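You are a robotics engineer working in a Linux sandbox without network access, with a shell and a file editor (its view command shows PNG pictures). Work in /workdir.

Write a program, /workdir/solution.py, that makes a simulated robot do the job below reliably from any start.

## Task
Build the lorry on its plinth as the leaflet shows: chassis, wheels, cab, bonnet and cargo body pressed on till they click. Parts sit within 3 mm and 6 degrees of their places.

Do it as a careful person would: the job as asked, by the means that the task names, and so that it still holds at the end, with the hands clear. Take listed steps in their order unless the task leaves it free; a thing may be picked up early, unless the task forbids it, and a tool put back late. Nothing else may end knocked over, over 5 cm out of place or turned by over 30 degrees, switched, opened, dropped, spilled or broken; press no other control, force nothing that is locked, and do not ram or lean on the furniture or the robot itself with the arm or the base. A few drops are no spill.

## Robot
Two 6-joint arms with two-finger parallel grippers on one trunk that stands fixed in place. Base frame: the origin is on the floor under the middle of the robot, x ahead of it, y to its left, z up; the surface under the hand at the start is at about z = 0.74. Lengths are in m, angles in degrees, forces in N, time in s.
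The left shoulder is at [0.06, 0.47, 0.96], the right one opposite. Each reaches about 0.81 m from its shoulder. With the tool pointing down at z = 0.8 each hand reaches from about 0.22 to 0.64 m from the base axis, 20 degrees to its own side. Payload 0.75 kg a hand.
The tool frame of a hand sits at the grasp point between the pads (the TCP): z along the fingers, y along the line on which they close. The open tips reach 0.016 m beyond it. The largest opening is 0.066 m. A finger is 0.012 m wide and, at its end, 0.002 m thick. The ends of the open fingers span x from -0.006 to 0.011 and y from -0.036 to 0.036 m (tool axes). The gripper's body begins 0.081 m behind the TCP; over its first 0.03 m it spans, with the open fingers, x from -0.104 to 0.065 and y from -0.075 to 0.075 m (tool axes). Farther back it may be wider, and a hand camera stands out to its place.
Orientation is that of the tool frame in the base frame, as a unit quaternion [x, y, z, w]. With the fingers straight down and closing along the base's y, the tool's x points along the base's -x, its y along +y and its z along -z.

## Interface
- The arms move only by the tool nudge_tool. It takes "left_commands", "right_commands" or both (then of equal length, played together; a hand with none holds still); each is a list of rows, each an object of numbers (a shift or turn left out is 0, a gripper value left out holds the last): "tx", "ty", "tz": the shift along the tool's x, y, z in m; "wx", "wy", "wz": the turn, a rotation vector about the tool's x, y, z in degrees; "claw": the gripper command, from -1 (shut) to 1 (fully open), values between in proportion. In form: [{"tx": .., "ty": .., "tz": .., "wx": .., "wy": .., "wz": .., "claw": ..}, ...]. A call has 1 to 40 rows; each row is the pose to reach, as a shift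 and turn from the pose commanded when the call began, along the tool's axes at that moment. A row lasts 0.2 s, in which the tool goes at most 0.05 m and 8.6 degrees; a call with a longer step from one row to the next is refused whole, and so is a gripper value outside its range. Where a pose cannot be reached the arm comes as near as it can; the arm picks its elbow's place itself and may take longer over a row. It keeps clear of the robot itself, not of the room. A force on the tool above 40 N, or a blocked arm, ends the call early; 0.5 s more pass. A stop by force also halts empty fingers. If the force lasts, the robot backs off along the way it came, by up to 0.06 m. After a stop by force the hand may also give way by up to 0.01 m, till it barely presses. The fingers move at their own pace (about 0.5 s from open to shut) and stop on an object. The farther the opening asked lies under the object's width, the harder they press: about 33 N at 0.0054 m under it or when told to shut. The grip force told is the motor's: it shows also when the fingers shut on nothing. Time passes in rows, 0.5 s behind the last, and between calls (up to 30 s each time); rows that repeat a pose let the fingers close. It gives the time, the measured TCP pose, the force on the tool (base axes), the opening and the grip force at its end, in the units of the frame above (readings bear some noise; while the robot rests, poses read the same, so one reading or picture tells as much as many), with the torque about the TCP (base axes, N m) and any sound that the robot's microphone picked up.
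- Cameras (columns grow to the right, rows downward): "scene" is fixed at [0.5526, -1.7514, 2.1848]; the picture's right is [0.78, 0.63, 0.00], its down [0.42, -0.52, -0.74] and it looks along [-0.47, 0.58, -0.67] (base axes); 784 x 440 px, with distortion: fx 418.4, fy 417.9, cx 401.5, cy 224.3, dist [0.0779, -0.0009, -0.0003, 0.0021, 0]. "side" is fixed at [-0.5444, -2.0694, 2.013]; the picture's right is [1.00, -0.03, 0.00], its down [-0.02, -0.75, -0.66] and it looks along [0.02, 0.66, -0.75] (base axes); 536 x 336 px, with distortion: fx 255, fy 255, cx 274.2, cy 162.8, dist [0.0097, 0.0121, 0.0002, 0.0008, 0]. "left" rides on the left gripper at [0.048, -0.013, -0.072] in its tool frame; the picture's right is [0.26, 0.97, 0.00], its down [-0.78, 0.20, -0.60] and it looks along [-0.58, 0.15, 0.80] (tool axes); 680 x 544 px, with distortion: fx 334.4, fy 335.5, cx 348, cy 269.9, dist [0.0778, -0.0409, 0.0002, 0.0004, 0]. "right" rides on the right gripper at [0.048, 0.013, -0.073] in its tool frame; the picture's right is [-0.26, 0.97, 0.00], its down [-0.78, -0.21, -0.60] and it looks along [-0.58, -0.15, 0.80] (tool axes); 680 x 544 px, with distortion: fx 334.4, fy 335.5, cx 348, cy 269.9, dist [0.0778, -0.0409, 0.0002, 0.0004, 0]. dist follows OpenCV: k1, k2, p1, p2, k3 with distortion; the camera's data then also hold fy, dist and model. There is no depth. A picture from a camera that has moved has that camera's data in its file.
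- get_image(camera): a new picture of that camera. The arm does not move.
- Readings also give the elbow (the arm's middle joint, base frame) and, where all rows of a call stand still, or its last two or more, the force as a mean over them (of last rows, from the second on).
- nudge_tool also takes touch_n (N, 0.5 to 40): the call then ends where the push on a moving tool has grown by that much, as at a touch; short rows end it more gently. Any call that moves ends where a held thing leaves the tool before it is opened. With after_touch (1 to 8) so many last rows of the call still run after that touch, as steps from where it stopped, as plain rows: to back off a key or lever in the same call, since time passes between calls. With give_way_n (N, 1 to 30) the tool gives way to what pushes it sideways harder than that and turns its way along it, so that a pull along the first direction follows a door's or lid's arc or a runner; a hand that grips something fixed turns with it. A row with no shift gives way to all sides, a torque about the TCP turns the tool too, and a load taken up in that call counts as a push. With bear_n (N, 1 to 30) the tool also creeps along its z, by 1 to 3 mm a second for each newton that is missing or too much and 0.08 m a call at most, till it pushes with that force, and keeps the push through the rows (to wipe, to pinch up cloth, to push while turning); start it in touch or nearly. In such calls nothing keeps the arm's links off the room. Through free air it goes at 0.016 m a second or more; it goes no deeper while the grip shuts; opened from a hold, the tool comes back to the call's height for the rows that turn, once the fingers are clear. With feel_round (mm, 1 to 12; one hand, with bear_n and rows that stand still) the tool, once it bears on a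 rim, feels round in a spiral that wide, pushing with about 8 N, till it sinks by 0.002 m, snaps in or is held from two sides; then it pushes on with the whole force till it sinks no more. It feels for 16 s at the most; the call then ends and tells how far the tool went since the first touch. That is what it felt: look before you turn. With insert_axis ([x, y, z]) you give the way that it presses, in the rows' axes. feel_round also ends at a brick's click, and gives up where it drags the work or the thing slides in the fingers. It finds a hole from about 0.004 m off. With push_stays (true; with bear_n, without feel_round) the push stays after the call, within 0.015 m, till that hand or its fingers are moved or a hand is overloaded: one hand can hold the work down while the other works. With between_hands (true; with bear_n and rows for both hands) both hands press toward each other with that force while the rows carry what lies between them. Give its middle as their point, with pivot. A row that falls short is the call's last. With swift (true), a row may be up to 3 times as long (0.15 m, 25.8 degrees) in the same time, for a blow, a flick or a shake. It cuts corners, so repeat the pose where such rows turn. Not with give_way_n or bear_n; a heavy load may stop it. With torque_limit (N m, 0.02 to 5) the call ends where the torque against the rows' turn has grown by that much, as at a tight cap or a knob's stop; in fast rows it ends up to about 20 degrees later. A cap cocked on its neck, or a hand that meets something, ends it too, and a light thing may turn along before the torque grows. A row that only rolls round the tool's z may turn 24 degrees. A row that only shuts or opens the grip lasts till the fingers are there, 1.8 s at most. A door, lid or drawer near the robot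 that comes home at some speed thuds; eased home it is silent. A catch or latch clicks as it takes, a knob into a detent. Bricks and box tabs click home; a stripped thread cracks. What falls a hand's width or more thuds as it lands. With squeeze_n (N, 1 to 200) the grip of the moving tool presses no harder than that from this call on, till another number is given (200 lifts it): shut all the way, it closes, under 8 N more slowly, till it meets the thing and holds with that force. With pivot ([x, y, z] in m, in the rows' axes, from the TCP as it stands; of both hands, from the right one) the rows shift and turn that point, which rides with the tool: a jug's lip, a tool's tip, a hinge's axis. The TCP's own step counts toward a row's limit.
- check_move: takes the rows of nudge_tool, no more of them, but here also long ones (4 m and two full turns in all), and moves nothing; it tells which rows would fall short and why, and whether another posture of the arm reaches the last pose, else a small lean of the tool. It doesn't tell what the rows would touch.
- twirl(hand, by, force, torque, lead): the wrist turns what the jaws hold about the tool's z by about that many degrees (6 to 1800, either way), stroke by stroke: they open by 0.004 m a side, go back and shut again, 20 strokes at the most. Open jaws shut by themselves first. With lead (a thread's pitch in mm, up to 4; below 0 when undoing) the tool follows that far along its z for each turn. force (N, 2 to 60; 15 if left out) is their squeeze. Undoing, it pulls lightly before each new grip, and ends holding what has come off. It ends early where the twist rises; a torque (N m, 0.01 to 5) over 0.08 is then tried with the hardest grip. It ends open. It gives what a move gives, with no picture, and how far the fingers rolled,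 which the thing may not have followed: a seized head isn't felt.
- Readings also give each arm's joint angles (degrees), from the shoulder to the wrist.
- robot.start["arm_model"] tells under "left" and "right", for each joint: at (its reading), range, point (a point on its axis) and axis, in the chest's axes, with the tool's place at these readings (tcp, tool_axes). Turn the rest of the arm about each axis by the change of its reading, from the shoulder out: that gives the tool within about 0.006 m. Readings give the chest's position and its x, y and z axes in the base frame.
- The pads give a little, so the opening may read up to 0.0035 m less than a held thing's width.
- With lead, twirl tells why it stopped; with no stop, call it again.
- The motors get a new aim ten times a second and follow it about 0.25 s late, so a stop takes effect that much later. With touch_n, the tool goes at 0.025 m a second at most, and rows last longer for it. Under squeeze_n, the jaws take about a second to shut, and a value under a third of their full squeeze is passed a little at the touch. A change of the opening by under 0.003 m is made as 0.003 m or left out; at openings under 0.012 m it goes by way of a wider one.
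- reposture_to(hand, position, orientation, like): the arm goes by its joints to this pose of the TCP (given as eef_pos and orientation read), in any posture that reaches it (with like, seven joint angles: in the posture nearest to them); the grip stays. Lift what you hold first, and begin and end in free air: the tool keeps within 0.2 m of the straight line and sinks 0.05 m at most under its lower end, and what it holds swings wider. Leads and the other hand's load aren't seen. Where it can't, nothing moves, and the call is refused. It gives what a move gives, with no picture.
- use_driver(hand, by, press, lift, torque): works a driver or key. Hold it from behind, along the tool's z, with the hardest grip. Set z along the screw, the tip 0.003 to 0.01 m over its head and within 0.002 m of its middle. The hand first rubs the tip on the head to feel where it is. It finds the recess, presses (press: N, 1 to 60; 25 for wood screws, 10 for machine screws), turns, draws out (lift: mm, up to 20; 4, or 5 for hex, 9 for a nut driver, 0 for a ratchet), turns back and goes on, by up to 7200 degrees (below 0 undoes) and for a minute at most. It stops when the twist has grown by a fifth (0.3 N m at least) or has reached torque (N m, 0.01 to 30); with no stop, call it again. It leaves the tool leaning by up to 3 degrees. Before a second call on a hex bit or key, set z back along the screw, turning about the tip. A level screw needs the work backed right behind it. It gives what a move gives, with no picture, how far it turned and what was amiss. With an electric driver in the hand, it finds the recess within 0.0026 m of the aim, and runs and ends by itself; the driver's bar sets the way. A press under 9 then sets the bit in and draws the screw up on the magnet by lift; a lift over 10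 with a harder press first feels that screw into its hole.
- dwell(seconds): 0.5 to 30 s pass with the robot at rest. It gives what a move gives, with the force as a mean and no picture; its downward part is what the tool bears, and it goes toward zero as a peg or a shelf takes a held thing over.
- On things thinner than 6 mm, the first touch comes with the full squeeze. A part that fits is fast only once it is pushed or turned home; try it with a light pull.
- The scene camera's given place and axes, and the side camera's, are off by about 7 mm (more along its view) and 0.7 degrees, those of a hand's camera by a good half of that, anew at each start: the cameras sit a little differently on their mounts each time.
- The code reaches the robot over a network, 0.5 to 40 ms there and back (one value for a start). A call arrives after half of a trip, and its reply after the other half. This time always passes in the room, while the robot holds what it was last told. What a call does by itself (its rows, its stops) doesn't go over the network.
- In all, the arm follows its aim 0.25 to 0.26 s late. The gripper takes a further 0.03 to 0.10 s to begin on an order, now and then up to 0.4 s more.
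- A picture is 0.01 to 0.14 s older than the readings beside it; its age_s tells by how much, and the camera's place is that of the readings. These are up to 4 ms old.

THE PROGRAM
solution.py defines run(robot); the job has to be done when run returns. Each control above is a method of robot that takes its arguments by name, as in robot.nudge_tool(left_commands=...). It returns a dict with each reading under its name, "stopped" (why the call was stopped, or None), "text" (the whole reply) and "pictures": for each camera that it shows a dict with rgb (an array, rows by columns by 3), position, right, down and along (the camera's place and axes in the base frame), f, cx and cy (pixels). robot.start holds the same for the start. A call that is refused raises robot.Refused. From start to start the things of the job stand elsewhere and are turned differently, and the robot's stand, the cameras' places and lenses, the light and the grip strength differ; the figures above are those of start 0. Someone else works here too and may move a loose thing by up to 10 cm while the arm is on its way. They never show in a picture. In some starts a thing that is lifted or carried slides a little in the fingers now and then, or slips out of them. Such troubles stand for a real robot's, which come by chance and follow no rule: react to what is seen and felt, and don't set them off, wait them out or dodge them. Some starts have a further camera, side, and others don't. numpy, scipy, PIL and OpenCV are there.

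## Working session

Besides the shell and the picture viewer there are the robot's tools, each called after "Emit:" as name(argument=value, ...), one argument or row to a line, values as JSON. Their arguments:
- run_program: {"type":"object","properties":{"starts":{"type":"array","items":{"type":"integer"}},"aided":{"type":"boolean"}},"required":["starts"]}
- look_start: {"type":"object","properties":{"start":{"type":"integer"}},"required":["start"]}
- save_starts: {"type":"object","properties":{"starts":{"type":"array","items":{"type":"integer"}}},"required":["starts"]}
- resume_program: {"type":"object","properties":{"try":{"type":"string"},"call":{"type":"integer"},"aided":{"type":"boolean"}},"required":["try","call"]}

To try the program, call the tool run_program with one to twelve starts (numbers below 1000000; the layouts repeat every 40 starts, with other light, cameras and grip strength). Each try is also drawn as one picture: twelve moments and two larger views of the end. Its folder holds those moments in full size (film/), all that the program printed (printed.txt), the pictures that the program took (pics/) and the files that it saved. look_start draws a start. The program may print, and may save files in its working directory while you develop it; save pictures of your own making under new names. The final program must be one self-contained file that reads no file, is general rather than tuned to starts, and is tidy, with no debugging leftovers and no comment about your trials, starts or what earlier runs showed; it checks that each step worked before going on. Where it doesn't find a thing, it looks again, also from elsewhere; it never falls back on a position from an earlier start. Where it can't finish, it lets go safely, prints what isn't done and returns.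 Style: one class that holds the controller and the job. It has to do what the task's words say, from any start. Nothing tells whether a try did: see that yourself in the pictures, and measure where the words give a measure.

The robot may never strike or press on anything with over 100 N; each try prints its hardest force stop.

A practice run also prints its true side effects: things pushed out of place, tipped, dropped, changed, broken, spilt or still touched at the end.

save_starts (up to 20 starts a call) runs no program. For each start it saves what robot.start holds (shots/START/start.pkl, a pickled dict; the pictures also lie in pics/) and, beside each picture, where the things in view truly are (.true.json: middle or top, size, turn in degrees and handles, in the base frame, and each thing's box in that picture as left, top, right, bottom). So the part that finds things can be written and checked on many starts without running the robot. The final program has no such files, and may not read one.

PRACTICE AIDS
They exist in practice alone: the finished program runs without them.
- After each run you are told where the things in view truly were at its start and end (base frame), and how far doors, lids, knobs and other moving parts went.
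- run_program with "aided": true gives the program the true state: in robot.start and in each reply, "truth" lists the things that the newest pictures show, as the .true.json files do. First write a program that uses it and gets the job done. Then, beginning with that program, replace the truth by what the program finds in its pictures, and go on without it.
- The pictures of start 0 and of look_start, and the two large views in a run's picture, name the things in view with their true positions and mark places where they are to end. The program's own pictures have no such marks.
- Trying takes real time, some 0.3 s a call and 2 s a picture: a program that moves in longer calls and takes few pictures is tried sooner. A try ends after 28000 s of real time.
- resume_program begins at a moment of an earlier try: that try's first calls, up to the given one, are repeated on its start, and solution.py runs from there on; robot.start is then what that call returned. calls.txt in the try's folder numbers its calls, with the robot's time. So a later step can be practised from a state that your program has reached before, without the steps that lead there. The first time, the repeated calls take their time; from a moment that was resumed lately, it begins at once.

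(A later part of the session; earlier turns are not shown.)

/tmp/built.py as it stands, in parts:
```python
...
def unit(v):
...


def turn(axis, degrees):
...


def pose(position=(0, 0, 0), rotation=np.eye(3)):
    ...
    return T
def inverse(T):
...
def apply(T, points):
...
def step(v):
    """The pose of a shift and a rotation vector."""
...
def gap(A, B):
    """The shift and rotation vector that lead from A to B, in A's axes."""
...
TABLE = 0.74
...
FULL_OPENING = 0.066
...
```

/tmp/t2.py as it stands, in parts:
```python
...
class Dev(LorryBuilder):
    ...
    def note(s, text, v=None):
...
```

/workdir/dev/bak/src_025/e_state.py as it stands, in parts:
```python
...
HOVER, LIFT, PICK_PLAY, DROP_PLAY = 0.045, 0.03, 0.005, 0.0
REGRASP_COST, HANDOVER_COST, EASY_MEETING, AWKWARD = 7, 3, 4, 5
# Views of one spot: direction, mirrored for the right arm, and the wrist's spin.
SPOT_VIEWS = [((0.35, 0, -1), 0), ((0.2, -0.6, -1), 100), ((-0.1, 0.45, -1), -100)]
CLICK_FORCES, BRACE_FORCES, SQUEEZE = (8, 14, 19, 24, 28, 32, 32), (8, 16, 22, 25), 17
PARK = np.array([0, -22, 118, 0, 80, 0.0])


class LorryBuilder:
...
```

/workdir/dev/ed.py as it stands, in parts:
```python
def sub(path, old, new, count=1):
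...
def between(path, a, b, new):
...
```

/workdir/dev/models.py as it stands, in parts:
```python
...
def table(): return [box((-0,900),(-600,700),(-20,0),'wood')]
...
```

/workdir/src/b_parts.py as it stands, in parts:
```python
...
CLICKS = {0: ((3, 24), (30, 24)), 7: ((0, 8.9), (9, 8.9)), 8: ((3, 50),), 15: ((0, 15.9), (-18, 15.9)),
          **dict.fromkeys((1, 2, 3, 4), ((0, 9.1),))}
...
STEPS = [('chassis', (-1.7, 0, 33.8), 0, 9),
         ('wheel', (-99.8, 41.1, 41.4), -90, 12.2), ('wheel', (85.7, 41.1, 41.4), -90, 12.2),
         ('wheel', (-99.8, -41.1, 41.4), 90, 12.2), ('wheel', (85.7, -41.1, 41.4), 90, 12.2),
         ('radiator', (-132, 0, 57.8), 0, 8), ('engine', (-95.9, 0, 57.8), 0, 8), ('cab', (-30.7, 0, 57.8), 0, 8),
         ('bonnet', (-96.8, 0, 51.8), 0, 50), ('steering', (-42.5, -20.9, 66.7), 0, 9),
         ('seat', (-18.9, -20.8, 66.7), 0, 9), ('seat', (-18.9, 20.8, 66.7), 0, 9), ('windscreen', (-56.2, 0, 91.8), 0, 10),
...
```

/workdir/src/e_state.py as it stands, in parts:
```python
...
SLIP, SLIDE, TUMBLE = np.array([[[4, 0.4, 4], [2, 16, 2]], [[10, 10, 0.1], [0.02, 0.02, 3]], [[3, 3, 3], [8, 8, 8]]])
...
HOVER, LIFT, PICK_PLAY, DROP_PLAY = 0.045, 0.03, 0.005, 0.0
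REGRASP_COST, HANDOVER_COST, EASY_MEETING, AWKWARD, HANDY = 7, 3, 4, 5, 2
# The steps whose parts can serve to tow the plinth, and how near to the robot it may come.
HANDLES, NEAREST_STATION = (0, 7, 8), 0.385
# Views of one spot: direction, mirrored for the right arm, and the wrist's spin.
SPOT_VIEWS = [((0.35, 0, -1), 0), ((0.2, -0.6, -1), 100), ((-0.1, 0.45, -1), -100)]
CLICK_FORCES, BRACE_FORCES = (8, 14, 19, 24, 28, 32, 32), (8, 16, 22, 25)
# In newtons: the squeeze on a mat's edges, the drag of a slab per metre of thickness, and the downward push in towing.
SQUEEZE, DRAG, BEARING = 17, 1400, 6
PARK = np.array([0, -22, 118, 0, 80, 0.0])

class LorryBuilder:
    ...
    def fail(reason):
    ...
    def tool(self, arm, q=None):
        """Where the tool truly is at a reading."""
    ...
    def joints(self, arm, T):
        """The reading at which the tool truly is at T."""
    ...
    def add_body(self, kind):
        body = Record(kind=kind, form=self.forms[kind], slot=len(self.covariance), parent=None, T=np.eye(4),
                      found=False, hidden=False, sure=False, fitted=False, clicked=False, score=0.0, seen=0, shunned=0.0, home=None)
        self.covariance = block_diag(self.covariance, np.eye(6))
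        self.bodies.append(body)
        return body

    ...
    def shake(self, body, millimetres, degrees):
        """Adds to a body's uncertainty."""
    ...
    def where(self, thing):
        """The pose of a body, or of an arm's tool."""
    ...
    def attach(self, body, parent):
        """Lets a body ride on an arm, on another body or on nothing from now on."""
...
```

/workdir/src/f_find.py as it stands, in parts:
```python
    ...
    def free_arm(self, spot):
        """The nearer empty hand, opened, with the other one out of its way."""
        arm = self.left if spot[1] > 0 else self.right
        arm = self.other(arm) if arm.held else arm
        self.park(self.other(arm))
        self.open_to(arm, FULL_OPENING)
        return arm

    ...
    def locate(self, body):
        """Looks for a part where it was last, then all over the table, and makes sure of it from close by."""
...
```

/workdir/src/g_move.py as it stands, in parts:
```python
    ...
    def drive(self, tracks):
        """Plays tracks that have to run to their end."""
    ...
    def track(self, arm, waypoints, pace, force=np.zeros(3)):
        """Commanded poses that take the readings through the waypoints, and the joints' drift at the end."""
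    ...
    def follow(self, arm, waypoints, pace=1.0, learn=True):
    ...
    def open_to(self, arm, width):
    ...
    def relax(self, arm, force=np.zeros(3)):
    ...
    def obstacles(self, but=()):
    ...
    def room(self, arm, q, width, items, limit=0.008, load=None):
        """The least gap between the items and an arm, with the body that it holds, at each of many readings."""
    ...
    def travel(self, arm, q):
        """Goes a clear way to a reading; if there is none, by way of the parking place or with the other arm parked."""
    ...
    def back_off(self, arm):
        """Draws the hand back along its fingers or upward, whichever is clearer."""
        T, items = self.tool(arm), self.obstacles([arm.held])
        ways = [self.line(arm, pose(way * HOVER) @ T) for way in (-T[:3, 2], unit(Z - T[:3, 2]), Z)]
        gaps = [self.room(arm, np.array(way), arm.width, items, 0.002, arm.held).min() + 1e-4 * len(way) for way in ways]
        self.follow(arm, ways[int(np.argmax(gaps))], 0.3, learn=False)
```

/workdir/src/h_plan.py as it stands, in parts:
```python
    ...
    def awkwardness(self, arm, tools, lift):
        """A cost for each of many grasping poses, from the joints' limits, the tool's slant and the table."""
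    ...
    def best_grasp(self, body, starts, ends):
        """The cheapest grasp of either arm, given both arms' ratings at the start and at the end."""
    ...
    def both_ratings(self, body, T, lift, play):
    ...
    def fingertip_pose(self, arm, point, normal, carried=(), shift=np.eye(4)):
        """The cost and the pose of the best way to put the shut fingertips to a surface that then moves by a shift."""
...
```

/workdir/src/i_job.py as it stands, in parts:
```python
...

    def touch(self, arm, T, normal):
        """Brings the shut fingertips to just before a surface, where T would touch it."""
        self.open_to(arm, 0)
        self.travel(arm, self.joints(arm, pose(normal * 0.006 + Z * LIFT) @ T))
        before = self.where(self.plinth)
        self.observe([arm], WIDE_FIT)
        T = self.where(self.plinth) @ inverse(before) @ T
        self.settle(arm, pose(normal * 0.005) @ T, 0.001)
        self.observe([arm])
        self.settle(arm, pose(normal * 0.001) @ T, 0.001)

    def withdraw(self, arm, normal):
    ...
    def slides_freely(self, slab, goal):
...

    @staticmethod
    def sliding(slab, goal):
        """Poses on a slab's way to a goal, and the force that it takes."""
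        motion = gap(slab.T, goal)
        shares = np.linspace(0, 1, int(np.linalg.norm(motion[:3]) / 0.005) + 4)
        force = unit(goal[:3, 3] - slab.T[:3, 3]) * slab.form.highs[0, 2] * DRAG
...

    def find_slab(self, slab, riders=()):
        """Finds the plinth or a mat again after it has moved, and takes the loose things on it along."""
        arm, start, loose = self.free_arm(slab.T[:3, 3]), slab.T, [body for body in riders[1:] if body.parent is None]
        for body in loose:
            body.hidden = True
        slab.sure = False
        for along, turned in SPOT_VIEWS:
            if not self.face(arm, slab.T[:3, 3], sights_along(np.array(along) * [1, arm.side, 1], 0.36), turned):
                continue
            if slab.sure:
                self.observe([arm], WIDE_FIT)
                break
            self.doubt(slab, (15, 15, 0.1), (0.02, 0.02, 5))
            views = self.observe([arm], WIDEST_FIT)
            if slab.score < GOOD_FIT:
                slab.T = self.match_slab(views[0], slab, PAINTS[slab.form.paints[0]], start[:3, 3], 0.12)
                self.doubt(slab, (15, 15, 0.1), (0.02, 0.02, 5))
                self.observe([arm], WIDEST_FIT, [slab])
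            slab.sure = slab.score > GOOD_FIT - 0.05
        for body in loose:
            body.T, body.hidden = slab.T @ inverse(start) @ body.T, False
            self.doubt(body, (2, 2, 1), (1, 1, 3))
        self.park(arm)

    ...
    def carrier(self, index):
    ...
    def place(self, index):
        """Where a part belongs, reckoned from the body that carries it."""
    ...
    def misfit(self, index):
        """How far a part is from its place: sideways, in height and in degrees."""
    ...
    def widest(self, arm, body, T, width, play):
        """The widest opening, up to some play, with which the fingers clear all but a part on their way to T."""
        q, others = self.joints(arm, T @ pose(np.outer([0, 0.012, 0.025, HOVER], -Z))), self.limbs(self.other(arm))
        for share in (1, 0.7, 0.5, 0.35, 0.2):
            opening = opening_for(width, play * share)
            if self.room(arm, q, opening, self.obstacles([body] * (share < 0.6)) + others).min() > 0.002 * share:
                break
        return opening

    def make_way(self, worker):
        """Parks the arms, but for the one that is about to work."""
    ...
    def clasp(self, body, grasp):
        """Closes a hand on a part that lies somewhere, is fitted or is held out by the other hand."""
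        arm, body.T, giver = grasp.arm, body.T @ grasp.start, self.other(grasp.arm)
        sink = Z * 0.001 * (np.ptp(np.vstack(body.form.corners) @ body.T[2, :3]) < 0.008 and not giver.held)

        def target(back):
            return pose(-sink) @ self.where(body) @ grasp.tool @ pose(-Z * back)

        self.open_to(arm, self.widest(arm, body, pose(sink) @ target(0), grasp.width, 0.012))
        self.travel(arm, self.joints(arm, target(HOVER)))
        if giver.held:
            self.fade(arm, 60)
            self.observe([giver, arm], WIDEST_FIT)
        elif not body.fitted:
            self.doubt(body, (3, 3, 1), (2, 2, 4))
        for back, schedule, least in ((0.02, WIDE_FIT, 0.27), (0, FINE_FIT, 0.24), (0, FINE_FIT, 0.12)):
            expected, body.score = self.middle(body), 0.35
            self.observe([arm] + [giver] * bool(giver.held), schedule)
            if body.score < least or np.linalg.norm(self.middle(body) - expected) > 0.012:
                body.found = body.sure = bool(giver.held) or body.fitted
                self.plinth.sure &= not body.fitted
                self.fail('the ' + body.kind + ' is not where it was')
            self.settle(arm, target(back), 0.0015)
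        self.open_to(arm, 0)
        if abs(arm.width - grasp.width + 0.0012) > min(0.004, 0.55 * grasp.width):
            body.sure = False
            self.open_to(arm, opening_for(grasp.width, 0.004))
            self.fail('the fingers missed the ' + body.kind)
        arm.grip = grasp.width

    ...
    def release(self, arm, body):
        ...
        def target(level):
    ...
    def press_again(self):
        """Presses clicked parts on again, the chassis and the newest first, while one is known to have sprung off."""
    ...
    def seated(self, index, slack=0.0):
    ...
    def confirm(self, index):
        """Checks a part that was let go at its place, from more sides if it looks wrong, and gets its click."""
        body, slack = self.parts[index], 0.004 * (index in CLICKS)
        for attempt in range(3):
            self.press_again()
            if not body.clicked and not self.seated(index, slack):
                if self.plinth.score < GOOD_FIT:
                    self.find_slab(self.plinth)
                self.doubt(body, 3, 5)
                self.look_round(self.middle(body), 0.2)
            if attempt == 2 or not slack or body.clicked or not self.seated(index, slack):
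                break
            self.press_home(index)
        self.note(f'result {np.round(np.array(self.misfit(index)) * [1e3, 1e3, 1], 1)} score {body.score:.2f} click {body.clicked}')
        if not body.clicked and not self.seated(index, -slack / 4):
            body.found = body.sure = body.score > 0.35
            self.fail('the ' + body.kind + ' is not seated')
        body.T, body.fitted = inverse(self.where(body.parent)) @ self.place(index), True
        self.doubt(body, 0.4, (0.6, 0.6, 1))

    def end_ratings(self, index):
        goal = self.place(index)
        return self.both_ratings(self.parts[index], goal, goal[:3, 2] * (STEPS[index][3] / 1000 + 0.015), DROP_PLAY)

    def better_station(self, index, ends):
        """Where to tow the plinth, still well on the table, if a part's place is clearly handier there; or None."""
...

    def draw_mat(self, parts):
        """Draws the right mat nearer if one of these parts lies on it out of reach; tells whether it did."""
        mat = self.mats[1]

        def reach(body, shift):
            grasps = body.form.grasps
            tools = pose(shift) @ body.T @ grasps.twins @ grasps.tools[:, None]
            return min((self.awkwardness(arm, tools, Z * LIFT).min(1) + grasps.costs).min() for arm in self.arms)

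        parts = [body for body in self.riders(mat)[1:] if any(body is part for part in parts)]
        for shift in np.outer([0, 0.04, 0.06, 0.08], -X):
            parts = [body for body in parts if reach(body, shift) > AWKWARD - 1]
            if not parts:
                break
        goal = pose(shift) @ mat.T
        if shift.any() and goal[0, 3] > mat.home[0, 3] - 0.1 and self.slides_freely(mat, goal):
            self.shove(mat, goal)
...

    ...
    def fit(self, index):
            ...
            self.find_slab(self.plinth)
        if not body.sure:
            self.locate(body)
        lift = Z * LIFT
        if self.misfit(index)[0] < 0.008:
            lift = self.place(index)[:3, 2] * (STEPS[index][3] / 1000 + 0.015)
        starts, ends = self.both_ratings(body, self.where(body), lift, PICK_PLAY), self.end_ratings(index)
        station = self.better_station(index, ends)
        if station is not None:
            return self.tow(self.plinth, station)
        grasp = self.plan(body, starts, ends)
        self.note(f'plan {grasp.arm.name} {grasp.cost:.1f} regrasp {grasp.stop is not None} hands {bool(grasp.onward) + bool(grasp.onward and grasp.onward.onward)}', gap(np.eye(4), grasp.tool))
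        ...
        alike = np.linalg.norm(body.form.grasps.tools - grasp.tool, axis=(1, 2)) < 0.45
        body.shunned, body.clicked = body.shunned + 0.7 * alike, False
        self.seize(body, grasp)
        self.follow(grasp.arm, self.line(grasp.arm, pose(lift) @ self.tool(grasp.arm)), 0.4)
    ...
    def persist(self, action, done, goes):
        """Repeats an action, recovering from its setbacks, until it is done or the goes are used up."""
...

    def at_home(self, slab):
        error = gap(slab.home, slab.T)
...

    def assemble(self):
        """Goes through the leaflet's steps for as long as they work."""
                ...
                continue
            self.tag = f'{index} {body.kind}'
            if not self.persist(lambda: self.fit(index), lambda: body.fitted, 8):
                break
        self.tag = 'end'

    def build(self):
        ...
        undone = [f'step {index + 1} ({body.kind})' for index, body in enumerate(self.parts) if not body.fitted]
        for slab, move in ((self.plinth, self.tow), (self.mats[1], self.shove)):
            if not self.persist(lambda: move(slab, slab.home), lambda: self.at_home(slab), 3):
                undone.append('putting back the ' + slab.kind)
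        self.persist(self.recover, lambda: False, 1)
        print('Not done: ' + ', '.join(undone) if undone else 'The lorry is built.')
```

```bash
cd /workdir; awk '/7 cab: plan/{f=1} f' runs/026_start11/log.txt | grep -vE "^  #[0-9]+ nudge_ [lr] n[0-9]+ \[[^]]*\] F\[[^]]*\] w[0-9.]+ g[0-9]+ *$" | cut -c1-200 | sed -n 14,75p
```

```text
  look [62, 63] tool [ 0.   0.  -0.2] plinth [ 0.1 -0.   0. ] left:0.72/336 plin:0.65/2755 whee:0.44/121 cab:0.67/1834 bonn:0.56/288 stee:0.53/251 seat:0.57/52 roof:0.57/83 tank:0.55/174 carg:0.72/197
  look [64] tool [0.8 0.1 0.5] plinth [ 0.  -0.1  0. ] left:0.54/139 righ:0.54/184 plin:0.68/946 cab:0.68/932 stee:0.55/145 roof:0.58/169 drum:0.48/136
  look [65] tool [-0.3 -0.1 -0.2] plinth [ 0. -0.  0.] plin:0.65/873 cab:0.64/833 stee:0.57/59 roof:0.59/154 drum:0.47/105
  #322 nudge_ l n3 [4.2 6.1 8.6] F[ 2.4 -5.8 18.2] w0.0 g25 heard: snap
  look [66] tool [ 0.2 -0.   0.7] plinth [-0.  -0.3  0.1] left:0.52/131 righ:0.58/181 plin:0.67/945 cab:0.67/935 stee:0.54/138 roof:0.57/171 drum:0.50/138
  549 7 cab: result [0.6 1.  0.8] score 0.67 click True 
        truth: est-true rel. plinth [-0.3 -0.7  0.3] tilt 0 (plinth [-0.5  4.7  0.4])
  549 8 bonnet: plan left 0.5 regrasp False hands 0 [ 6.   0.  47.4] [  0.  172.5   0. ]
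  #329 nudge_ l n19 [-59.2 334.2  20.7] F[ 1.5 -0.3 14.3] w52.3 g0 heard: pop
  look [67] tool [-0.7 -0.5 -0.8] plinth [-0. -0.  0.] left:0.21/228 whee:0.16/339 bonn:0.05/896 stee:0.04/108 seat:0.34/151 tank:0.10/177
  561 8 bonnet: SETBACK RuntimeError('the bonnet is not where it was') 
    at attempt><lambda>>fit>seize>clasp>fail
  look [68] tool [-0.1  0.  -0.4] plinth [-0.  0.  0.] left:0.06/368 plin:0.01/100 whee:0.03/251 whee:0.04/173 radi:0.02/169 engi:0.03/192 stee:0.04/122 seat:0.01/148 seat:0.07/90 tank:0.03/102
  look [69] tool [ 0.2 -0.1 -0.1] plinth [-0.  0.  0.] left:0.09/356 righ:0.12/84 plin:0.04/967 chas:0.04/748 whee:0.02/184 whee:0.03/124 whee:0.01/102 radi:0.03/158 engi:0.03/139 cab:0.05/276 stee:0.
  look [70] tool [ 0.1 -0.  -0.1] plinth [-0. -0. -0.] left:0.08/311 plin:0.08/87 whee:0.05/171 whee:0.04/179 radi:0.03/143 engi:0.03/156 stee:0.03/137 seat:0.04/94
  597 8 bonnet: judge bonnet found False sure False at [688.2 508.8 771.7] up [-0.  6. -8.] | 0(c0 s0.00 n0) 0(c0 s0.00 n0) 0(c0 s0.00 n0) 0(c0 s0.00 n0) 
  look [71] tool [-0.  -0.  -0.1] plinth [-0.  0.  0.] left:0.04/326 plin:0.03/452 chas:0.04/275 whee:0.03/197 whee:0.04/148 radi:0.03/135 engi:0.03/162 cab:0.06/98 stee:0.06/111 seat:0.01/117 seat:0.
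  look [72] tool [ 0.  -0.  -0.1] plinth [-0. -0. -0.] left:0.06/289 righ:0.04/178 plin:0.02/541 chas:0.02/435 whee:0.04/110 whee:0.03/80 whee:0.17/90 whee:0.03/73 radi:0.04/131 engi:0.02/111 cab:0.02
  look [73] tool [-0.4  0.   0.1] plinth [-0.  0.  0.] left:0.06/350 plin:0.06/676 chas:0.05/481 whee:0.03/159 whee:0.02/149 radi:0.02/128 cab:0.02/292 stee:0.05/115 seat:0.03/63 seat:0.03/75 tank:0.0
  632 8 bonnet: judge bonnet found False sure False at [734.  569.5 775.1] up [-10.   0.   0.] | 0(c0 s0.00 n0) 0(c0 s0.00 n0) 0(c0 s0.00 n0) 0(c0 s0.00 n0) 
  look [74] tool [-0.1 -0.1 -0.3] plinth [ 0.1 -0.2 -0.1] righ:0.72/397 plin:0.50/416 chas:0.43/245 whee:0.66/100 cab:0.03/75 wind:0.63/110 roof:0.64/152 carg:0.75/422 drum:0.51/66 drum:0.61/70 whee:0
  look [75] tool [-0.8 -0.5  0.1] plinth [ 0.  -0.1 -0. ] left:0.50/135 righ:0.72/635 plin:0.40/1060 chas:0.37/894 whee:0.38/78 whee:0.43/116 whee:0.49/154 radi:0.43/81 engi:0.39/68 cab:0.03/388 stee:
  look [76] tool [ 0.3  0.5 -0.5] plinth [-0.1 -0.1 -0. ] righ:0.63/395 plin:0.31/391 chas:0.26/190 cab:0.02/96 roof:0.59/258 carg:0.54/380 drum:0.51/50 drum:0.46/86 whee:0.70/285 tail:0.66/128
  672 8 bonnet: judge bonnet found False sure False at [734.  569.5 775.1] up [-10.   0.   0.] | 0(c0 s0.00 n0) 0(c0 s0.00 n0) 0(c0 s0.00 n0) 0(c0 s0.00 n0) 
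  look [77] tool [ 0.6 -0.5  2.5] plinth [-0.  0.  0.] left:0.43/301 righ:0.38/262 plin:0.08/1283 chas:0.09/1060 whee:0.04/118 engi:0.46/114 cab:0.16/546 wind:0.49/144 carg:0.04/290 drum:0.24/68 drum:
  look [78] tool [-0.1 -0.1 -0. ] plinth [-0.  0. -0.] left:0.12/185 righ:0.02/278 plin:0.02/1401 chas:0.02/1100 whee:0.05/138 whee:0.02/122 cab:0.02/589 roof:0.04/121 carg:0.07/366 drum:0.09/68 drum:
  look [79] tool [-2.5  1.   1. ] plinth [-0.  0. -0.] left:0.37/269 righ:0.22/401 plin:0.07/1311 chas:0.08/1083 whee:0.01/137 engi:0.52/156 cab:0.14/555 wind:0.34/110 roof:0.02/206 carg:0.12/222 drum
  712 8 bonnet: judge bonnet found False sure False at [734.  569.5 775.1] up [-10.   0.   0.] | 0(c0 s0.00 n0) 0(c0 s0.00 n0) 0(c0 s0.00 n0) 0(c0 s0.00 n0) 
  712 8 bonnet: SETBACK RuntimeError('the bonnet is nowhere to be seen') 
    at attempt><lambda>>fit>locate>fail
  look [80] tool [-0.8  1.1 -2.6] plinth [-0. -0.  0.] left:0.49/214 seat:0.31/82 tank:0.18/195
  look [81] tool [ 0.5  0.2 -2. ] plinth [-0. -0.  0.] left:0.28/250 whee:0.41/194 radi:0.41/104 stee:0.37/129 seat:0.22/123 tank:0.29/149
  #391 nudge_ l n7 [-72.5  54.4   6.5] F[ 5.6 -1.   0.4] w65.9 g0 heard: thud
  look [82] tool [-1.2  0.4  0.8] plinth [ 0. -0.  0.] left:0.53/308 whee:0.22/145 whee:0.32/176 radi:0.39/44 seat:0.18/59 seat:0.14/159 tank:0.62/174
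  740 8 bonnet: judge bonnet found False sure False at [764.3 424.7 772.4] up [10. -0. -2.] | -193(c41 s0.03 n734) -203(c19 s0.05 n805) -219(c-526 s0.04 n861) -223(c-484 s0.04 n881) 
  look [83] tool [ 0.4 -0.7 -0.9] plinth [-0.   0.1  0. ] left:0.71/343 plin:0.38/407 chas:0.36/240 whee:0.65/179 whee:0.46/150 radi:0.57/138 engi:0.64/149 cab:0.04/101 stee:0.53/111 seat:0.57/123 sea
  look [84] tool [ 1.6 -0.2 -2. ] plinth [0.1 0.  0. ] left:0.61/376 righ:0.56/165 plin:0.40/517 chas:0.34/396 whee:0.45/154 whee:0.54/120 whee:0.32/71 whee:0.31/72 radi:0.41/129 engi:0.36/113 cab:0.0
  look [85] tool [-1.1 -0.1 -0.2] plinth [ 0. -0.  0.] left:0.76/356 plin:0.34/791 chas:0.31/581 whee:0.57/152 whee:0.57/148 radi:0.58/129 engi:0.50/103 cab:0.06/298 stee:0.52/115 seat:0.60/66 seat:0.
  779 8 bonnet: judge bonnet found True sure False at [524.5 356.3 773. ] up [ 0.  0. 10.] | 3291(c2840 s0.60 n1280) 2271(c2660 s0.44 n1343) 1284(c2065 s0.35 n1074) 484(c1685 s0.21 n1213) 
  look [86] tool [-0.1 -0.1 -1.1] plinth [ 0.  0. -0.] left:0.72/329 whee:0.50/142 whee:0.53/253 radi:0.70/176 engi:0.58/85 stee:0.54/166 seat:0.42/83 seat:0.07/145 tank:0.57/141
  look [87] tool [ 1.  -0.5 -1.1] plinth [-0.  0.  0.] left:0.63/334 plin:0.46/653 chas:0.41/490 whee:0.61/65 whee:0.57/282 radi:0.47/222 engi:0.42/182 cab:0.09/150 stee:0.45/178 seat:0.06/65
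  look [88] tool [-0.2 -0.3  0.2] plinth [-0.  0. -0.] left:0.72/270 whee:0.53/223 whee:0.61/217 radi:0.59/155 engi:0.45/200 stee:0.55/184 seat:0.54/120
  818 8 bonnet: judge bonnet found True sure True at [524.5 356.3 773.1] up [ 0.  0. 10.] | 9139(c8288 s0.62 n2122) 5447(c7604 s0.39 n2105) 1401(c4772 s0.20 n2017) 1232(c3922 s0.20 n2050) 
  818 8 bonnet: plan left 1.0 regrasp False hands 0 [-2.6 -0.  45.7] [178.5   0.   23.5]
  look [89] tool [ 0.9 -0.6 -0.8] plinth [ 0. -0.  0.] left:0.73/262 whee:0.50/369 radi:0.57/72 engi:0.42/244 bonn:0.67/783 stee:0.51/312
  look [90] tool [ 0.2 -0.1 -0. ] plinth [ 0. -0. -0.] left:0.71/241 whee:0.47/207 radi:0.59/78 engi:0.42/274 bonn:0.66/820 stee:0.51/318
  look [91] tool [ 0.  -0.3 -0.1] plinth [ 0. -0. -0.] left:0.68/248 whee:0.44/43 radi:0.62/89 engi:0.43/303 bonn:0.65/825 stee:0.50/270
  849 8 bonnet: search plinth from 0.07 [0. 0. 0.] [0. 0. 0.]
  look [92] tool [-0.9  0.2  0.8] plinth [0.  0.4 0.1] hand [-0.   0.3 -0.   0.2  0.  -0.1] left:0.66/109 righ:0.52/106 plin:0.07/442 chas:0.03/419 cab:0.03/419 bonn:0.57/704 carg:0.52/334
  859 8 bonnet: search plinth from 0.31 [0. 0. 0.] [0. 0. 0.]
  look [93, 94] tool [-0.5  0.4  0.1] plinth [ 0.5 -0.1 -0.2] hand [-0.   0.   0.   0.1  0.1 -0. ] left:0.62/253 righ:0.55/152 plin:0.31/1642 chas:0.25/1332 whee:0.49/108 radi:0.54/96 engi:0.51/99 cab
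  859 8 bonnet: SETBACK RuntimeError('the plinth is not where it was') 
    at attempt><lambda>>fit>insert>lower
  look [95] tool [-0.3 -0.9  1. ] plinth [-0.4  1.4  0.5] hand [-0.  -0.1  0.1 -0.2  0.2 -0.1] left:0.85/126 plin:0.46/312 chas:0.37/91 engi:0.62/115 bonn:0.66/705
  creep e0 n8 (left/aside/press) 3.0/0.5/0 1.8/1.1/0 1.7/1.1/1 1.0/1.2/0 0.8/1.3/0 0.1/0.9/0 -0.6/1.4/0 -1.3/1.2/-0
  look [96] tool [-0.3 -0.1  0.1] plinth [ 0.1 -0.4  0.1] left:0.82/220 plin:0.44/576 chas:0.43/318 engi:0.64/97 cab:0.06/71 bonn:0.69/756
  look [97] tool [ 0.9 -0.8  0.7] plinth [ 0.  -1.3 -0.5] left:0.56/302 righ:0.46/184 plin:0.39/1340 chas:0.31/1128 engi:0.57/101 cab:0.05/629 bonn:0.61/505 roof:0.56/68 carg:0.62/322 drum:0.68/88 whe
  921 8 bonnet: search plinth from 0.39 [0. 0. 0.] [0. 0. 0.]
  look [98] tool [ 0.1 -0.2 -0.1] plinth [-5.  -1.3 -0.4] left:0.57/302 righ:0.46/185 plin:0.39/1342 chas:0.31/1130 engi:0.56/101 cab:0.05/630 bonn:0.63/505 roof:0.68/68 carg:0.61/323 drum:0.67/88 whe
  look [99] tool [-0.7 -1.  -0.6] plinth [-0.   0.3  0.2] left:0.80/210 righ:0.50/274 plin:0.34/1584 chas:0.30/1258 whee:0.50/150 cab:0.03/661 bonn:0.59/324 roof:0.60/95 carg:0.48/414 drum:0.59/69 dru
  934 8 bonnet: search plinth from 0.34 [0. 0. 0.] [0. 0. 0.]
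  look [100] tool [-0.4  0.2 -0.1] plinth [-5.1 -1.  -0.2] left:0.82/211 righ:0.50/275 plin:0.34/1581 chas:0.30/1257 whee:0.49/150 cab:0.03/661 bonn:0.59/322 roof:0.59/94 carg:0.47/418 drum:0.65/68 dr
```

```bash
cd /workdir; awk '/586 10 seat: plan/{f=1} f' runs/026_start3/log.txt | cut -c1-260 | sed -n 14,52p
```

```text
  #389 nudge_ r n2 [0. 0. 0.] F[ 0.2 -0.1  1. ] w66.0 g0 head pan, tilt: [16.7, 62.7]
  #390 nudge_ r n19 [-81.4 461.5 181.2] F[-1.9 -0.5  0.3] w66.0 g0 head pan, tilt: [16.7, 62.7]
  look [81, 82] tool [0.1 0.  0.1] plinth [ 0.2 -0.   0. ] hand [-0.1 -0.   0.2 -0.  -0.  -0.1] left:0.74/167 plin:0.62/2660 seat:0.53/285 tank:0.46/66
  #394 nudge_ l n8 [-45.7  -8.2  52.5] F[-0.9  0.3  0.1] w24.8 g33 head pan, tilt: [16.7, 62.7]
  #395 nudge_ l n3 [-0.3 -0.   0.1] F[-0.3  0.9 -0.4] w24.8 g33 head pan, tilt: [16.7, 62.7]
  #396 nudge_ l n3 [0.  0.2 0. ] F[-0.7  0.3  0.3] w24.8 g33 head pan, tilt: [16.7, 62.7]
  look [83, 84] tool [-0.  -0.4  0.3] plinth [ 0. -0. -0.] hand [ 0.1 -0.  -0.1 -0.1 -0.  -0. ] left:0.66/83 righ:0.55/61 plin:0.61/2960 seat:0.46/314 roof:0.64/80 tank:0.40/66 drum:0.68/48
  625 10 seat: before [-0.1  0.5 13.1] [-0.1  0.2  0. ]
        truth: est-true rel. plinth [ 1.2 -0.4 -1. ] tilt 1 (plinth [-8.9  5.3  0.5])
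  creep e9 n23 (left/aside/press) 12.6/1.0/0 12.4/1.0/2 11.6/1.2/0 11.2/1.2/-0 10.7/1.3/0 10.2/1.1/1 9.7/0.5/0 9.1/0.9/0 8.4/0.4/0 7.1/0.6/0 6.3/0.8/0 5.7/0.6/0 5.0/0.4/0 4.8/0.2/1 4.6/0.3/2 3.5/0.2/1 2.0/0.3/0 0.6/0.1/0 0.2/0.2/1 -0.8/0.2/0 -0.9/0.3/1 -0.9/0.
  look [85, 86] tool [ 0.1 -0.4  0.1] plinth [ 0.2 -0.1  0. ] hand [ 0.2 -0.  -0.1 -0.1 -0.8 -0.1] left:0.68/47 righ:0.57/74 plin:0.61/2773 seat:0.45/263 roof:0.60/99 tank:0.37/66
  645 10 seat: crept [ 0.1  0.1 -0.8] [-0.6  0.7  0.3]
        truth: est-true rel. plinth [ 0.5 -0.5 -1. ] tilt 0 (plinth [-8.7  5.1  0.5])
  #427 nudge_ l n2 [0. 0. 0.] F[-0.7 -1.9 -0.2] w29.6 g0 head pan, tilt: [16.7, 62.7] | stops so far: 1, the hardest at 40 N | stopped in row 2 (left hand): the force on the tool passed its limit at 40 N (the readings are from after the stop); the commanded po
  648 10 seat: SETBACK RuntimeError('stopped in row 2 (left hand): the force on the tool passed its limit at 40 N (the readings are from after the stop); the commanded pose is now the measured one') 
    at attempt><lambda>>fit>insert>let_go>release>open_to>drive
  #428 nudge_ l n2 [ 9.5  4.7 -8.4] F[ 1.1 -1.8 -1.9] w28.4 g0 head pan, tilt: [16.7, 62.7] | stops so far: 1, the hardest at 40 N
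  #429 nudge_ l n10 [ -0.9   2.6 -47.4] F[ 0.1 -0.2 -0.3] w28.4 g0 head pan, tilt: [16.7, 62.7] | stops so far: 1, the hardest at 40 N
  #431 nudge_ r n10 [ -0.9  -0.4 -45. ] F[-0.5  0.1 -1.3] w66.0 g0 head pan, tilt: [16.7, 62.7] | stops so far: 1, the hardest at 40 N
  #432 nudge_ l n40 [ 105.2 -398.7 -139.3] F[-0.3 -0.3  2.3] w28.4 g0 head pan, tilt: [16.7, 62.7] | stops so far: 1, the hardest at 40 N
  #434 repost l n0  F[-2.5  0.  -1.7] w28.4 g0 head pan, tilt: [16.7, 62.7] | stops so far: 1, the hardest at 40 N
  #435 nudge_ r n18 [ 264.9  148.1 -355.8] F[0.5 0.8 0. ] w66.0 g0 head pan, tilt: [16.7, 62.7] | stops so far: 1, the hardest at 40 N
  669 10 seat: plan left inf regrasp False hands 0 [11.1  0.  50. ] [  0. 180.   0.]
  669 10 seat: SETBACK RuntimeError('no way to grasp the seat') 
    at attempt><lambda>>fit>dislodge>fail
  #436 nudge_ l n2 [0. 0. 0.] F[-1.4  0.2 -0.2] w66.0 g0 head pan, tilt: [16.7, 62.7] | stops so far: 1, the hardest at 40 N
  #437 nudge_ l n39 [   3.4 -421.3  127.4] F[ 0.   0.1 -1. ] w66.0 g0 head pan, tilt: [16.7, 62.7] | stops so far: 1, the hardest at 40 N
  look [87] tool [-1.4 -1.1 -0. ] plinth [ 0.2 -0.8  0. ] left:0.48/66 righ:0.57/158 plin:0.65/2064 roof:0.67/228 carg:0.35/146 drum:0.64/81
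  #440 nudge_ l n23 [ 62.9 -42.5 -23. ] F[ 0.6 -1.4  0.8] w66.0 g0 head pan, tilt: [16.7, 62.7] | stops so far: 1, the hardest at 40 N
  look [88] tool [-0.1 -0.4 -0.4] plinth [ 0.2 -0.1 -0. ] righ:0.49/363 plin:0.62/1860 whee:0.40/117 whee:0.47/109 wind:0.52/84 roof:0.67/148 carg:0.48/347 drum:0.65/66 drum:0.64/49 whee:0.54/126 tail:0.50/53
  #443 nudge_ l n24 [-64.5 -17.   77.2] F[ 1.1 -6.5  0.1] w66.0 g0 head pan, tilt: [16.7, 62.7] | stops so far: 1, the hardest at 40 N
  look [89] tool [-1.2 -0.8  0.7] plinth [ 0.6 -0.5 -0. ] left:0.46/60 righ:0.27/63 plin:0.65/2255 stee:0.53/84 carg:0.42/138
  703 10 seat: judge seat found True sure True at [369.9  63.1 827.2] up [-0. -0. 10.] | 1318(c1507 s0.46 n644) 450(c1133 s0.24 n711) 449(c995 s0.27 n651) 261(c698 s0.25 n774) 
  703 10 seat: plan left inf regrasp False hands 0 [11.1  0.  50. ] [  0. 180.   0.]
  703 10 seat: SETBACK RuntimeError('no way to grasp the seat') 
    at attempt><lambda>>fit>dislodge>fail
  #447 nudge_ l n10 [ 24.2 -16.6 -34.6] F[ 2.  -3.1  1.5] w66.0 g0 head pan, tilt: [16.7, 62.7] | stops so far: 1, the hardest at 40 N
  #448 nudge_ l n32 [  88.2 -438.9  134.8] F[ 1.6  0.6 -0.1] w66.0 g0 head pan, tilt: [16.7, 62.7] | stops so far: 1, the hardest at 40 N
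  #449 nudge_ l n2 [0. 0. 0.] F[ 0.3  0.3 -0.1] w66.0 g0 head pan, tilt: [16.7, 62.7] | stops so far: 1, the hardest at 40 N
```

```bash
cd /workdir; cat > /tmp/e7.py <<'EOF'
from ed import *
between('i_job.py','    def touch(self','        before = self.where','''    def touch(self, arm, T, normal, opening=0.0):
        """Brings the fingertips to just before a surface, where T would touch it."""
        self.open_freely(arm, opening)
        self.travel(arm, self.joints(arm, pose(normal * 0.006 + Z * LIFT) @ T))
''')
between('i_job.py','''    @staticmethod
    def sliding''','    def find_slab','''    def slide(self, slab, goal, hands):
        """Slides a slab to a pose with hands that hold or touch it: (arm, tool pose in its axes, steady force) each."""
        start, motion, riders = slab.T, gap(slab.T, goal), self.riders(slab)
        shares = np.linspace(0, 1, int(np.linalg.norm(motion[:3]) / 0.005) + 4)
        way = start @ np.array([step(motion * share) for share in shares])
        drag, slab.sure = unit(goal[:3, 3] - start[:3, 3]) * DRAGS[slab is self.plinth] / len(hands), False
        try:
            for poses, press, pull in ((way[:1], 0.5, 0), (way[:1], 1, 0.5), (way[1:], 1, 1), (way[-1:], 0.5, 0.3)):
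                self.drive([(arm, self.track(arm, self.joints(arm, poses @ hold), 9, force * press + drag * pull)[0])
                            for arm, hold, force in hands])
        finally:
            moved = np.mean([gap(start, self.tool(arm) @ inverse(hold)) for arm, hold, _ in hands], 0)
            for body in riders:
                if body.parent is None:
                    body.T = start @ step(moved * [1, 1, 0, 0, 0, 1]) @ inverse(start) @ body.T
            self.note('slid', gap(goal, slab.T))

    def shove(self, mat, goal):
        """Slides a mat to a pose, held by its edges between the fingertips of both hands."""
        self.make_way(None)
        riders, half, best = self.riders(mat), mat.form.highs[0], (np.inf, None)
        normals = [mat.T[:3, 1] * arm.side for arm in self.arms]
        for x in (0, 0.03, -0.03, -0.06, 0.06, -0.1, -0.14):
            if x * x / half[1] < best[0] - 2.5:
                costs, tools = zip(*[self.fingertip_pose(
                    arm, apply(mat.T, (x, half[1] * arm.side, half[2] * 0.58)), normal, riders, goal @ inverse(mat.T))
                    for arm, normal in zip(self.arms, normals)])
                best = min(best, (sum(costs) + x * x / half[1], tools), key=lambda option: option[0])
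        holds = [inverse(mat.T) @ T for T in best[1] or self.fail('no way to take hold of the ' + mat.kind)]
        for arm, hold, normal in zip(self.arms, holds, normals):
            self.touch(arm, mat.T @ hold, normal)
        self.slide(mat, goal, [(arm, hold, -normal * SQUEEZE) for arm, hold, normal in zip(self.arms, holds, normals)])
        for arm, normal in zip(self.arms, normals):
            self.withdraw(arm, normal)
        self.make_way(None)
        self.find_slab(mat, riders)

    def tow(self, goal):
        """Drags the plinth to a pose by the middle of its chassis, bearing down a little lest that spring off."""
        plinth, chassis, ends = self.plinth, self.parts[0], []
        for plinth.T in (goal, plinth.T):
            ends.append(self.both_ratings(chassis, self.where(chassis), Z * LIFT, PICK_PLAY))
        grasp = self.best_grasp(chassis, *ends)
        arm = grasp.arm if np.isfinite(grasp.cost) else self.fail('no way to tow the plinth')
        self.note(f'tow {arm.name} {grasp.cost:.1f}', gap(plinth.T, goal))
        self.make_way(arm)
        self.shake(plinth, *SLIDE / 5)
        self.clasp(chassis, grasp)
        try:
            self.slide(plinth, goal, [(arm, inverse(plinth.T) @ self.tool(arm), -Z * BEARING)])
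            self.relax(arm, -Z * BEARING / 2)
        finally:
            self.release(arm, chassis)
        self.find_slab(plinth)
        self.note('found', gap(goal, plinth.T))
        self.press_again()

    def push_back(self):
        """Pushes the plinth toward where it came from, with the open fingertips against the lorry's bumper."""
        plinth, motion = self.plinth, gap(self.plinth.T, self.plinth.home)
        veer = np.clip(motion[5], -motion[0], motion[0])
        aside = np.clip(motion[1], *motion[0] * (veer / 2 + np.array([-SIDEWAYS, SIDEWAYS])))
        goal, normal = plinth.T @ step(np.array([motion[0], aside, 0, 0, 0, veer])), -plinth.T[:3, 0]
        tools = np.array([self.where(self.parts[0]) @ pose(BUMPER, turn(Y, -lean) @ turn(X, 180)) @ pose(-FINGER_EDGE)
                          for lean in (4, 9, 14)])
        costs = np.array([np.maximum(*[self.awkwardness(arm, T @ tools, Z * LIFT) for T in (np.eye(4), goal @ inverse(plinth.T))])
                          - 300 * self.room(arm, self.joints(arm, pose(normal * 0.006) @ tools), PUSHING_WIDTH, self.obstacles())
                          for arm in self.arms])
        a, k = np.unravel_index(costs.argmin(), costs.shape)
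        arm, hold = self.arms[a] if np.isfinite(costs[a, k]) else self.fail('no way to push'), inverse(plinth.T) @ tools[k]
        self.note(f'push back {arm.name} {np.round(costs, 1).tolist()}', gap(plinth.T, goal))
        self.make_way(arm)
        self.touch(arm, plinth.T @ hold, normal, PUSHING_WIDTH)
        self.slide(plinth, goal, [(arm, hold, -Z * 2)])
        self.withdraw(arm, normal)
        self.find_slab(plinth)
        self.note('found', gap(goal, plinth.T))

''')
between('i_job.py','    def end_ratings','    def draw_mat','''    def station(self, index):
        """Where to tow the plinth before a step, so that it is in reach but well on the table; None if it may stay."""
        def stretch(T):
            return np.linalg.norm(apply(T, X * 0.085)[:2] - [0.06, 0.47])

        here, home, last = self.plinth.T, self.plinth.home, index == LAST_TOW
        if not 0 < index <= LAST_TOW or stretch(here) < STRETCHES[last] and (here[0, 3] > NEAREST_STATION - 0.01 or not last):
            return None
        x = max(self.table[1][0, 3] - OVERHANGS[last], NEAREST_STATION)
        stations = [pose((x, home[1, 3] + aside, TABLE), turn(Z, yaw)) for aside in np.arange(-3, 9) * 0.005 for yaw in (-4, 0, 4)
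                    if np.hypot(max(x - home[0, 3], 0), abs(aside) - SIDEWAYS * max(home[0, 3] - x, 0)) < 0.028]
        stations.sort(key=lambda T: max(stretch(T), STRETCHES[last] - 0.015) + 0.1 * abs(T[1, 3] - home[1, 3]) + 0.05 * abs(T[1, 0]))
        station = next((T for T in stations if self.slides_freely(self.plinth, T)), here)
        return station if np.linalg.norm(apply(station, X * 0.085) - apply(here, X * 0.085)) > 0.008 else None

''')
sub('i_job.py','''        if not body.sure:
            self.locate(body)
        lift = Z * LIFT
        if self.misfit(index)[0] < 0.008:
            lift = self.place(index)[:3, 2] * (STEPS[index][3] / 1000 + 0.015)
        starts, ends = self.both_ratings(body, self.where(body), lift, PICK_PLAY), self.end_ratings(index)
        station = self.better_station(index, ends)
        if station is not None:
            return self.tow(self.plinth, station)
''','''        if not body.sure:
            self.locate(body)
        if self.seated(index, 0.004 * (index in CLICKS)) and not body.refused:
            self.attach(body, self.carrier(index))
            return self.confirm(index)
        goal = self.place(index)
        out = goal[:3, 2] * (STEPS[index][3] / 1000 + 0.015)
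        lift = out if self.misfit(index)[0] < 0.008 else Z * LIFT
        starts, ends = self.both_ratings(body, self.where(body), lift, PICK_PLAY), self.both_ratings(body, goal, out, DROP_PLAY)
''')
sub('i_job.py','''        body.shunned, body.clicked = body.shunned + 0.7 * alike, False
''','''        body.shunned, body.clicked, body.refused = body.shunned + 0.7 * alike, False, False
''')
sub('i_job.py','''            body.found = body.sure = body.score > 0.35
            self.fail('the ' + body.kind + ' is not seated')''','''            body.found = body.sure = body.score > 0.35
            body.refused = body.found
            self.fail('the ' + body.kind + ' is not seated')''')
sub('e_state.py','''found=False, hidden=False, sure=False, fitted=False, clicked=False, score=0.0, seen=0, shunned=0.0, home=None)''','''found=False, hidden=False, sure=False, fitted=False, clicked=False, refused=False,
                      score=0.0, seen=0, shunned=0.0, home=None)''')
sub('i_job.py','''        self.open_to(arm, self.widest(arm, body, pose(sink) @ target(0), grasp.width, 0.012))
''','''        self.open_freely(arm, self.widest(arm, body, pose(sink) @ target(0), grasp.width, 0.012))
''')
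sub('i_job.py','.min() > 0.002 * share:','.min() > 0.001 + 0.001 * share:')
sub('f_find.py','self.open_to(arm, FULL_OPENING)','self.open_freely(arm, FULL_OPENING)')
sub('g_move.py','self.open_to(arm, FULL_OPENING)','self.open_freely(arm, FULL_OPENING)')
sub('h_plan.py','''        self.follow(arm, ways[int(np.argmax(gaps))], 0.3, learn=False)
''','''        self.follow(arm, ways[int(np.argmax(gaps))], 0.3, learn=False)

    def open_freely(self, arm, width):
        """Opens or shuts an empty hand, drawing it back first where the fingers lack room."""
        for _ in range(2):
            if self.room(arm, arm.q[None], width, self.obstacles())[0] < 0.005:
                self.back_off(arm)
        self.open_to(arm, width)
''')
sub('i_job.py','''            self.tag = f'{index} {body.kind}'
''','''            self.tag = f'{index} {body.kind}'
            self.persist(lambda: self.tow(self.station(index)), lambda: self.station(index) is None, 2)
''')
between('i_job.py','        for slab, move in ((self.plinth','        self.persist(self.recover','''        mat = self.mats[1]
        for slab, action in ((self.plinth, self.push_back), (mat, lambda: self.shove(mat, mat.home))):
            self.persist(action, lambda: self.at_home(slab) or gap(slab.T, slab.home)[0] < 0.012, 3)
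            undone += [] if self.at_home(slab, 0.048) else ['putting back the ' + slab.kind]
''')
between('i_job.py','    def at_home','    def assemble','''    @staticmethod
    def at_home(slab, within=0.03):
        return np.linalg.norm(gap(slab.home, slab.T)[:3]) < within

''')
between('e_state.py','REGRASP_COST, HANDOVER_COST','# Views of one spot','''REGRASP_COST, HANDOVER_COST, EASY_MEETING, AWKWARD = 7, 3, 4, 5
# The plinth is towed before the cab covers the chassis, no nearer than the seats allow. Before earlier steps, and then:
# how far the left wrist may have to stretch for the tank, and how far the plinth may come forward of the mats.
LAST_TOW, NEAREST_STATION, STRETCHES, OVERHANGS = 7, 0.38, (0.675, 0.578), (0.08, 0.133)
# Pushing it back: the bumper's edge, the fingers' edge and opening, and how far it can go sideways for each metre.
BUMPER, FINGER_EDGE, PUSHING_WIDTH, SIDEWAYS = (-0.144, 0, 0.0228), np.array([0.0105, 0, 0.0057]), 0.06, 0.13
''')
sub('e_state.py','''# In newtons: the squeeze on a mat's edges, the drag of a slab per metre of thickness, and the downward push in towing.
SQUEEZE, DRAG, BEARING = 17, 1400, 6
''','''# In newtons: the squeeze on a mat's edges, the drag of a mat and of the plinth, and the downward push in towing.
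SQUEEZE, DRAGS, BEARING = 17, (7.5, 14), 8
''')
EOF
dev/py /tmp/e7.py; grep -n "open_to(arm, FULL" src/*.py; grep -n "def find_slab" -A8 src/i_job.py
```

```text
134:    def find_slab(self, slab, riders=()):
135-        """Finds the plinth or a mat again after it has moved, and takes the loose things on it along."""
136-        arm, start, loose = self.free_arm(slab.T[:3, 3]), slab.T, [body for body in riders[1:] if body.parent is None]
137-        for body in loose:
138-            body.hidden = True
139-        slab.sure = False
140-        for along, turned in SPOT_VIEWS:
141-            if not self.face(arm, slab.T[:3, 3], sights_along(np.array(along) * [1, arm.side, 1], 0.36), turned):
142-                continueTraceback (most recent call last):
  File "/tmp/e7.py", line 137, in <module>
    sub('h_plan.py','''        self.follow(arm, ways[int(np.argmax(gaps))], 0.3, learn=False)
    ~~~^^^^^^^^^^^^^^^^^^^^^^^^^^^^^^^^^^^^^^^^^^^^^^^^^^^^^^^^^^^^^^^^^^^^^^^^^^^^^^^^^^^^^^
    ''','''        self.follow(arm, ways[int(np.argmax(gaps))], 0.3, learn=False)
    ^^^^^^^^^^^^^^^^^^^^^^^^^^^^^^^^^^^^^^^^^^^^^^^^^^^^^^^^^^^^^^^^^^^^^^^^^^^^^
    ...<6 lines>...
            self.open_to(arm, width)
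            ^^^^^^^^^^^^^^^^^^^^^^^^
    ''')
    ^^^^
  File "/workdir/dev/ed.py", line 4, in sub
    assert s.count(old)>=1, (path, old[:70])
           ^^^^^^^^^^^^^^^
AssertionError: ('/workdir/src/h_plan.py', '        self.follow(arm, ways[int(np.argmax(gaps))], 0.3, learn=False)')
```

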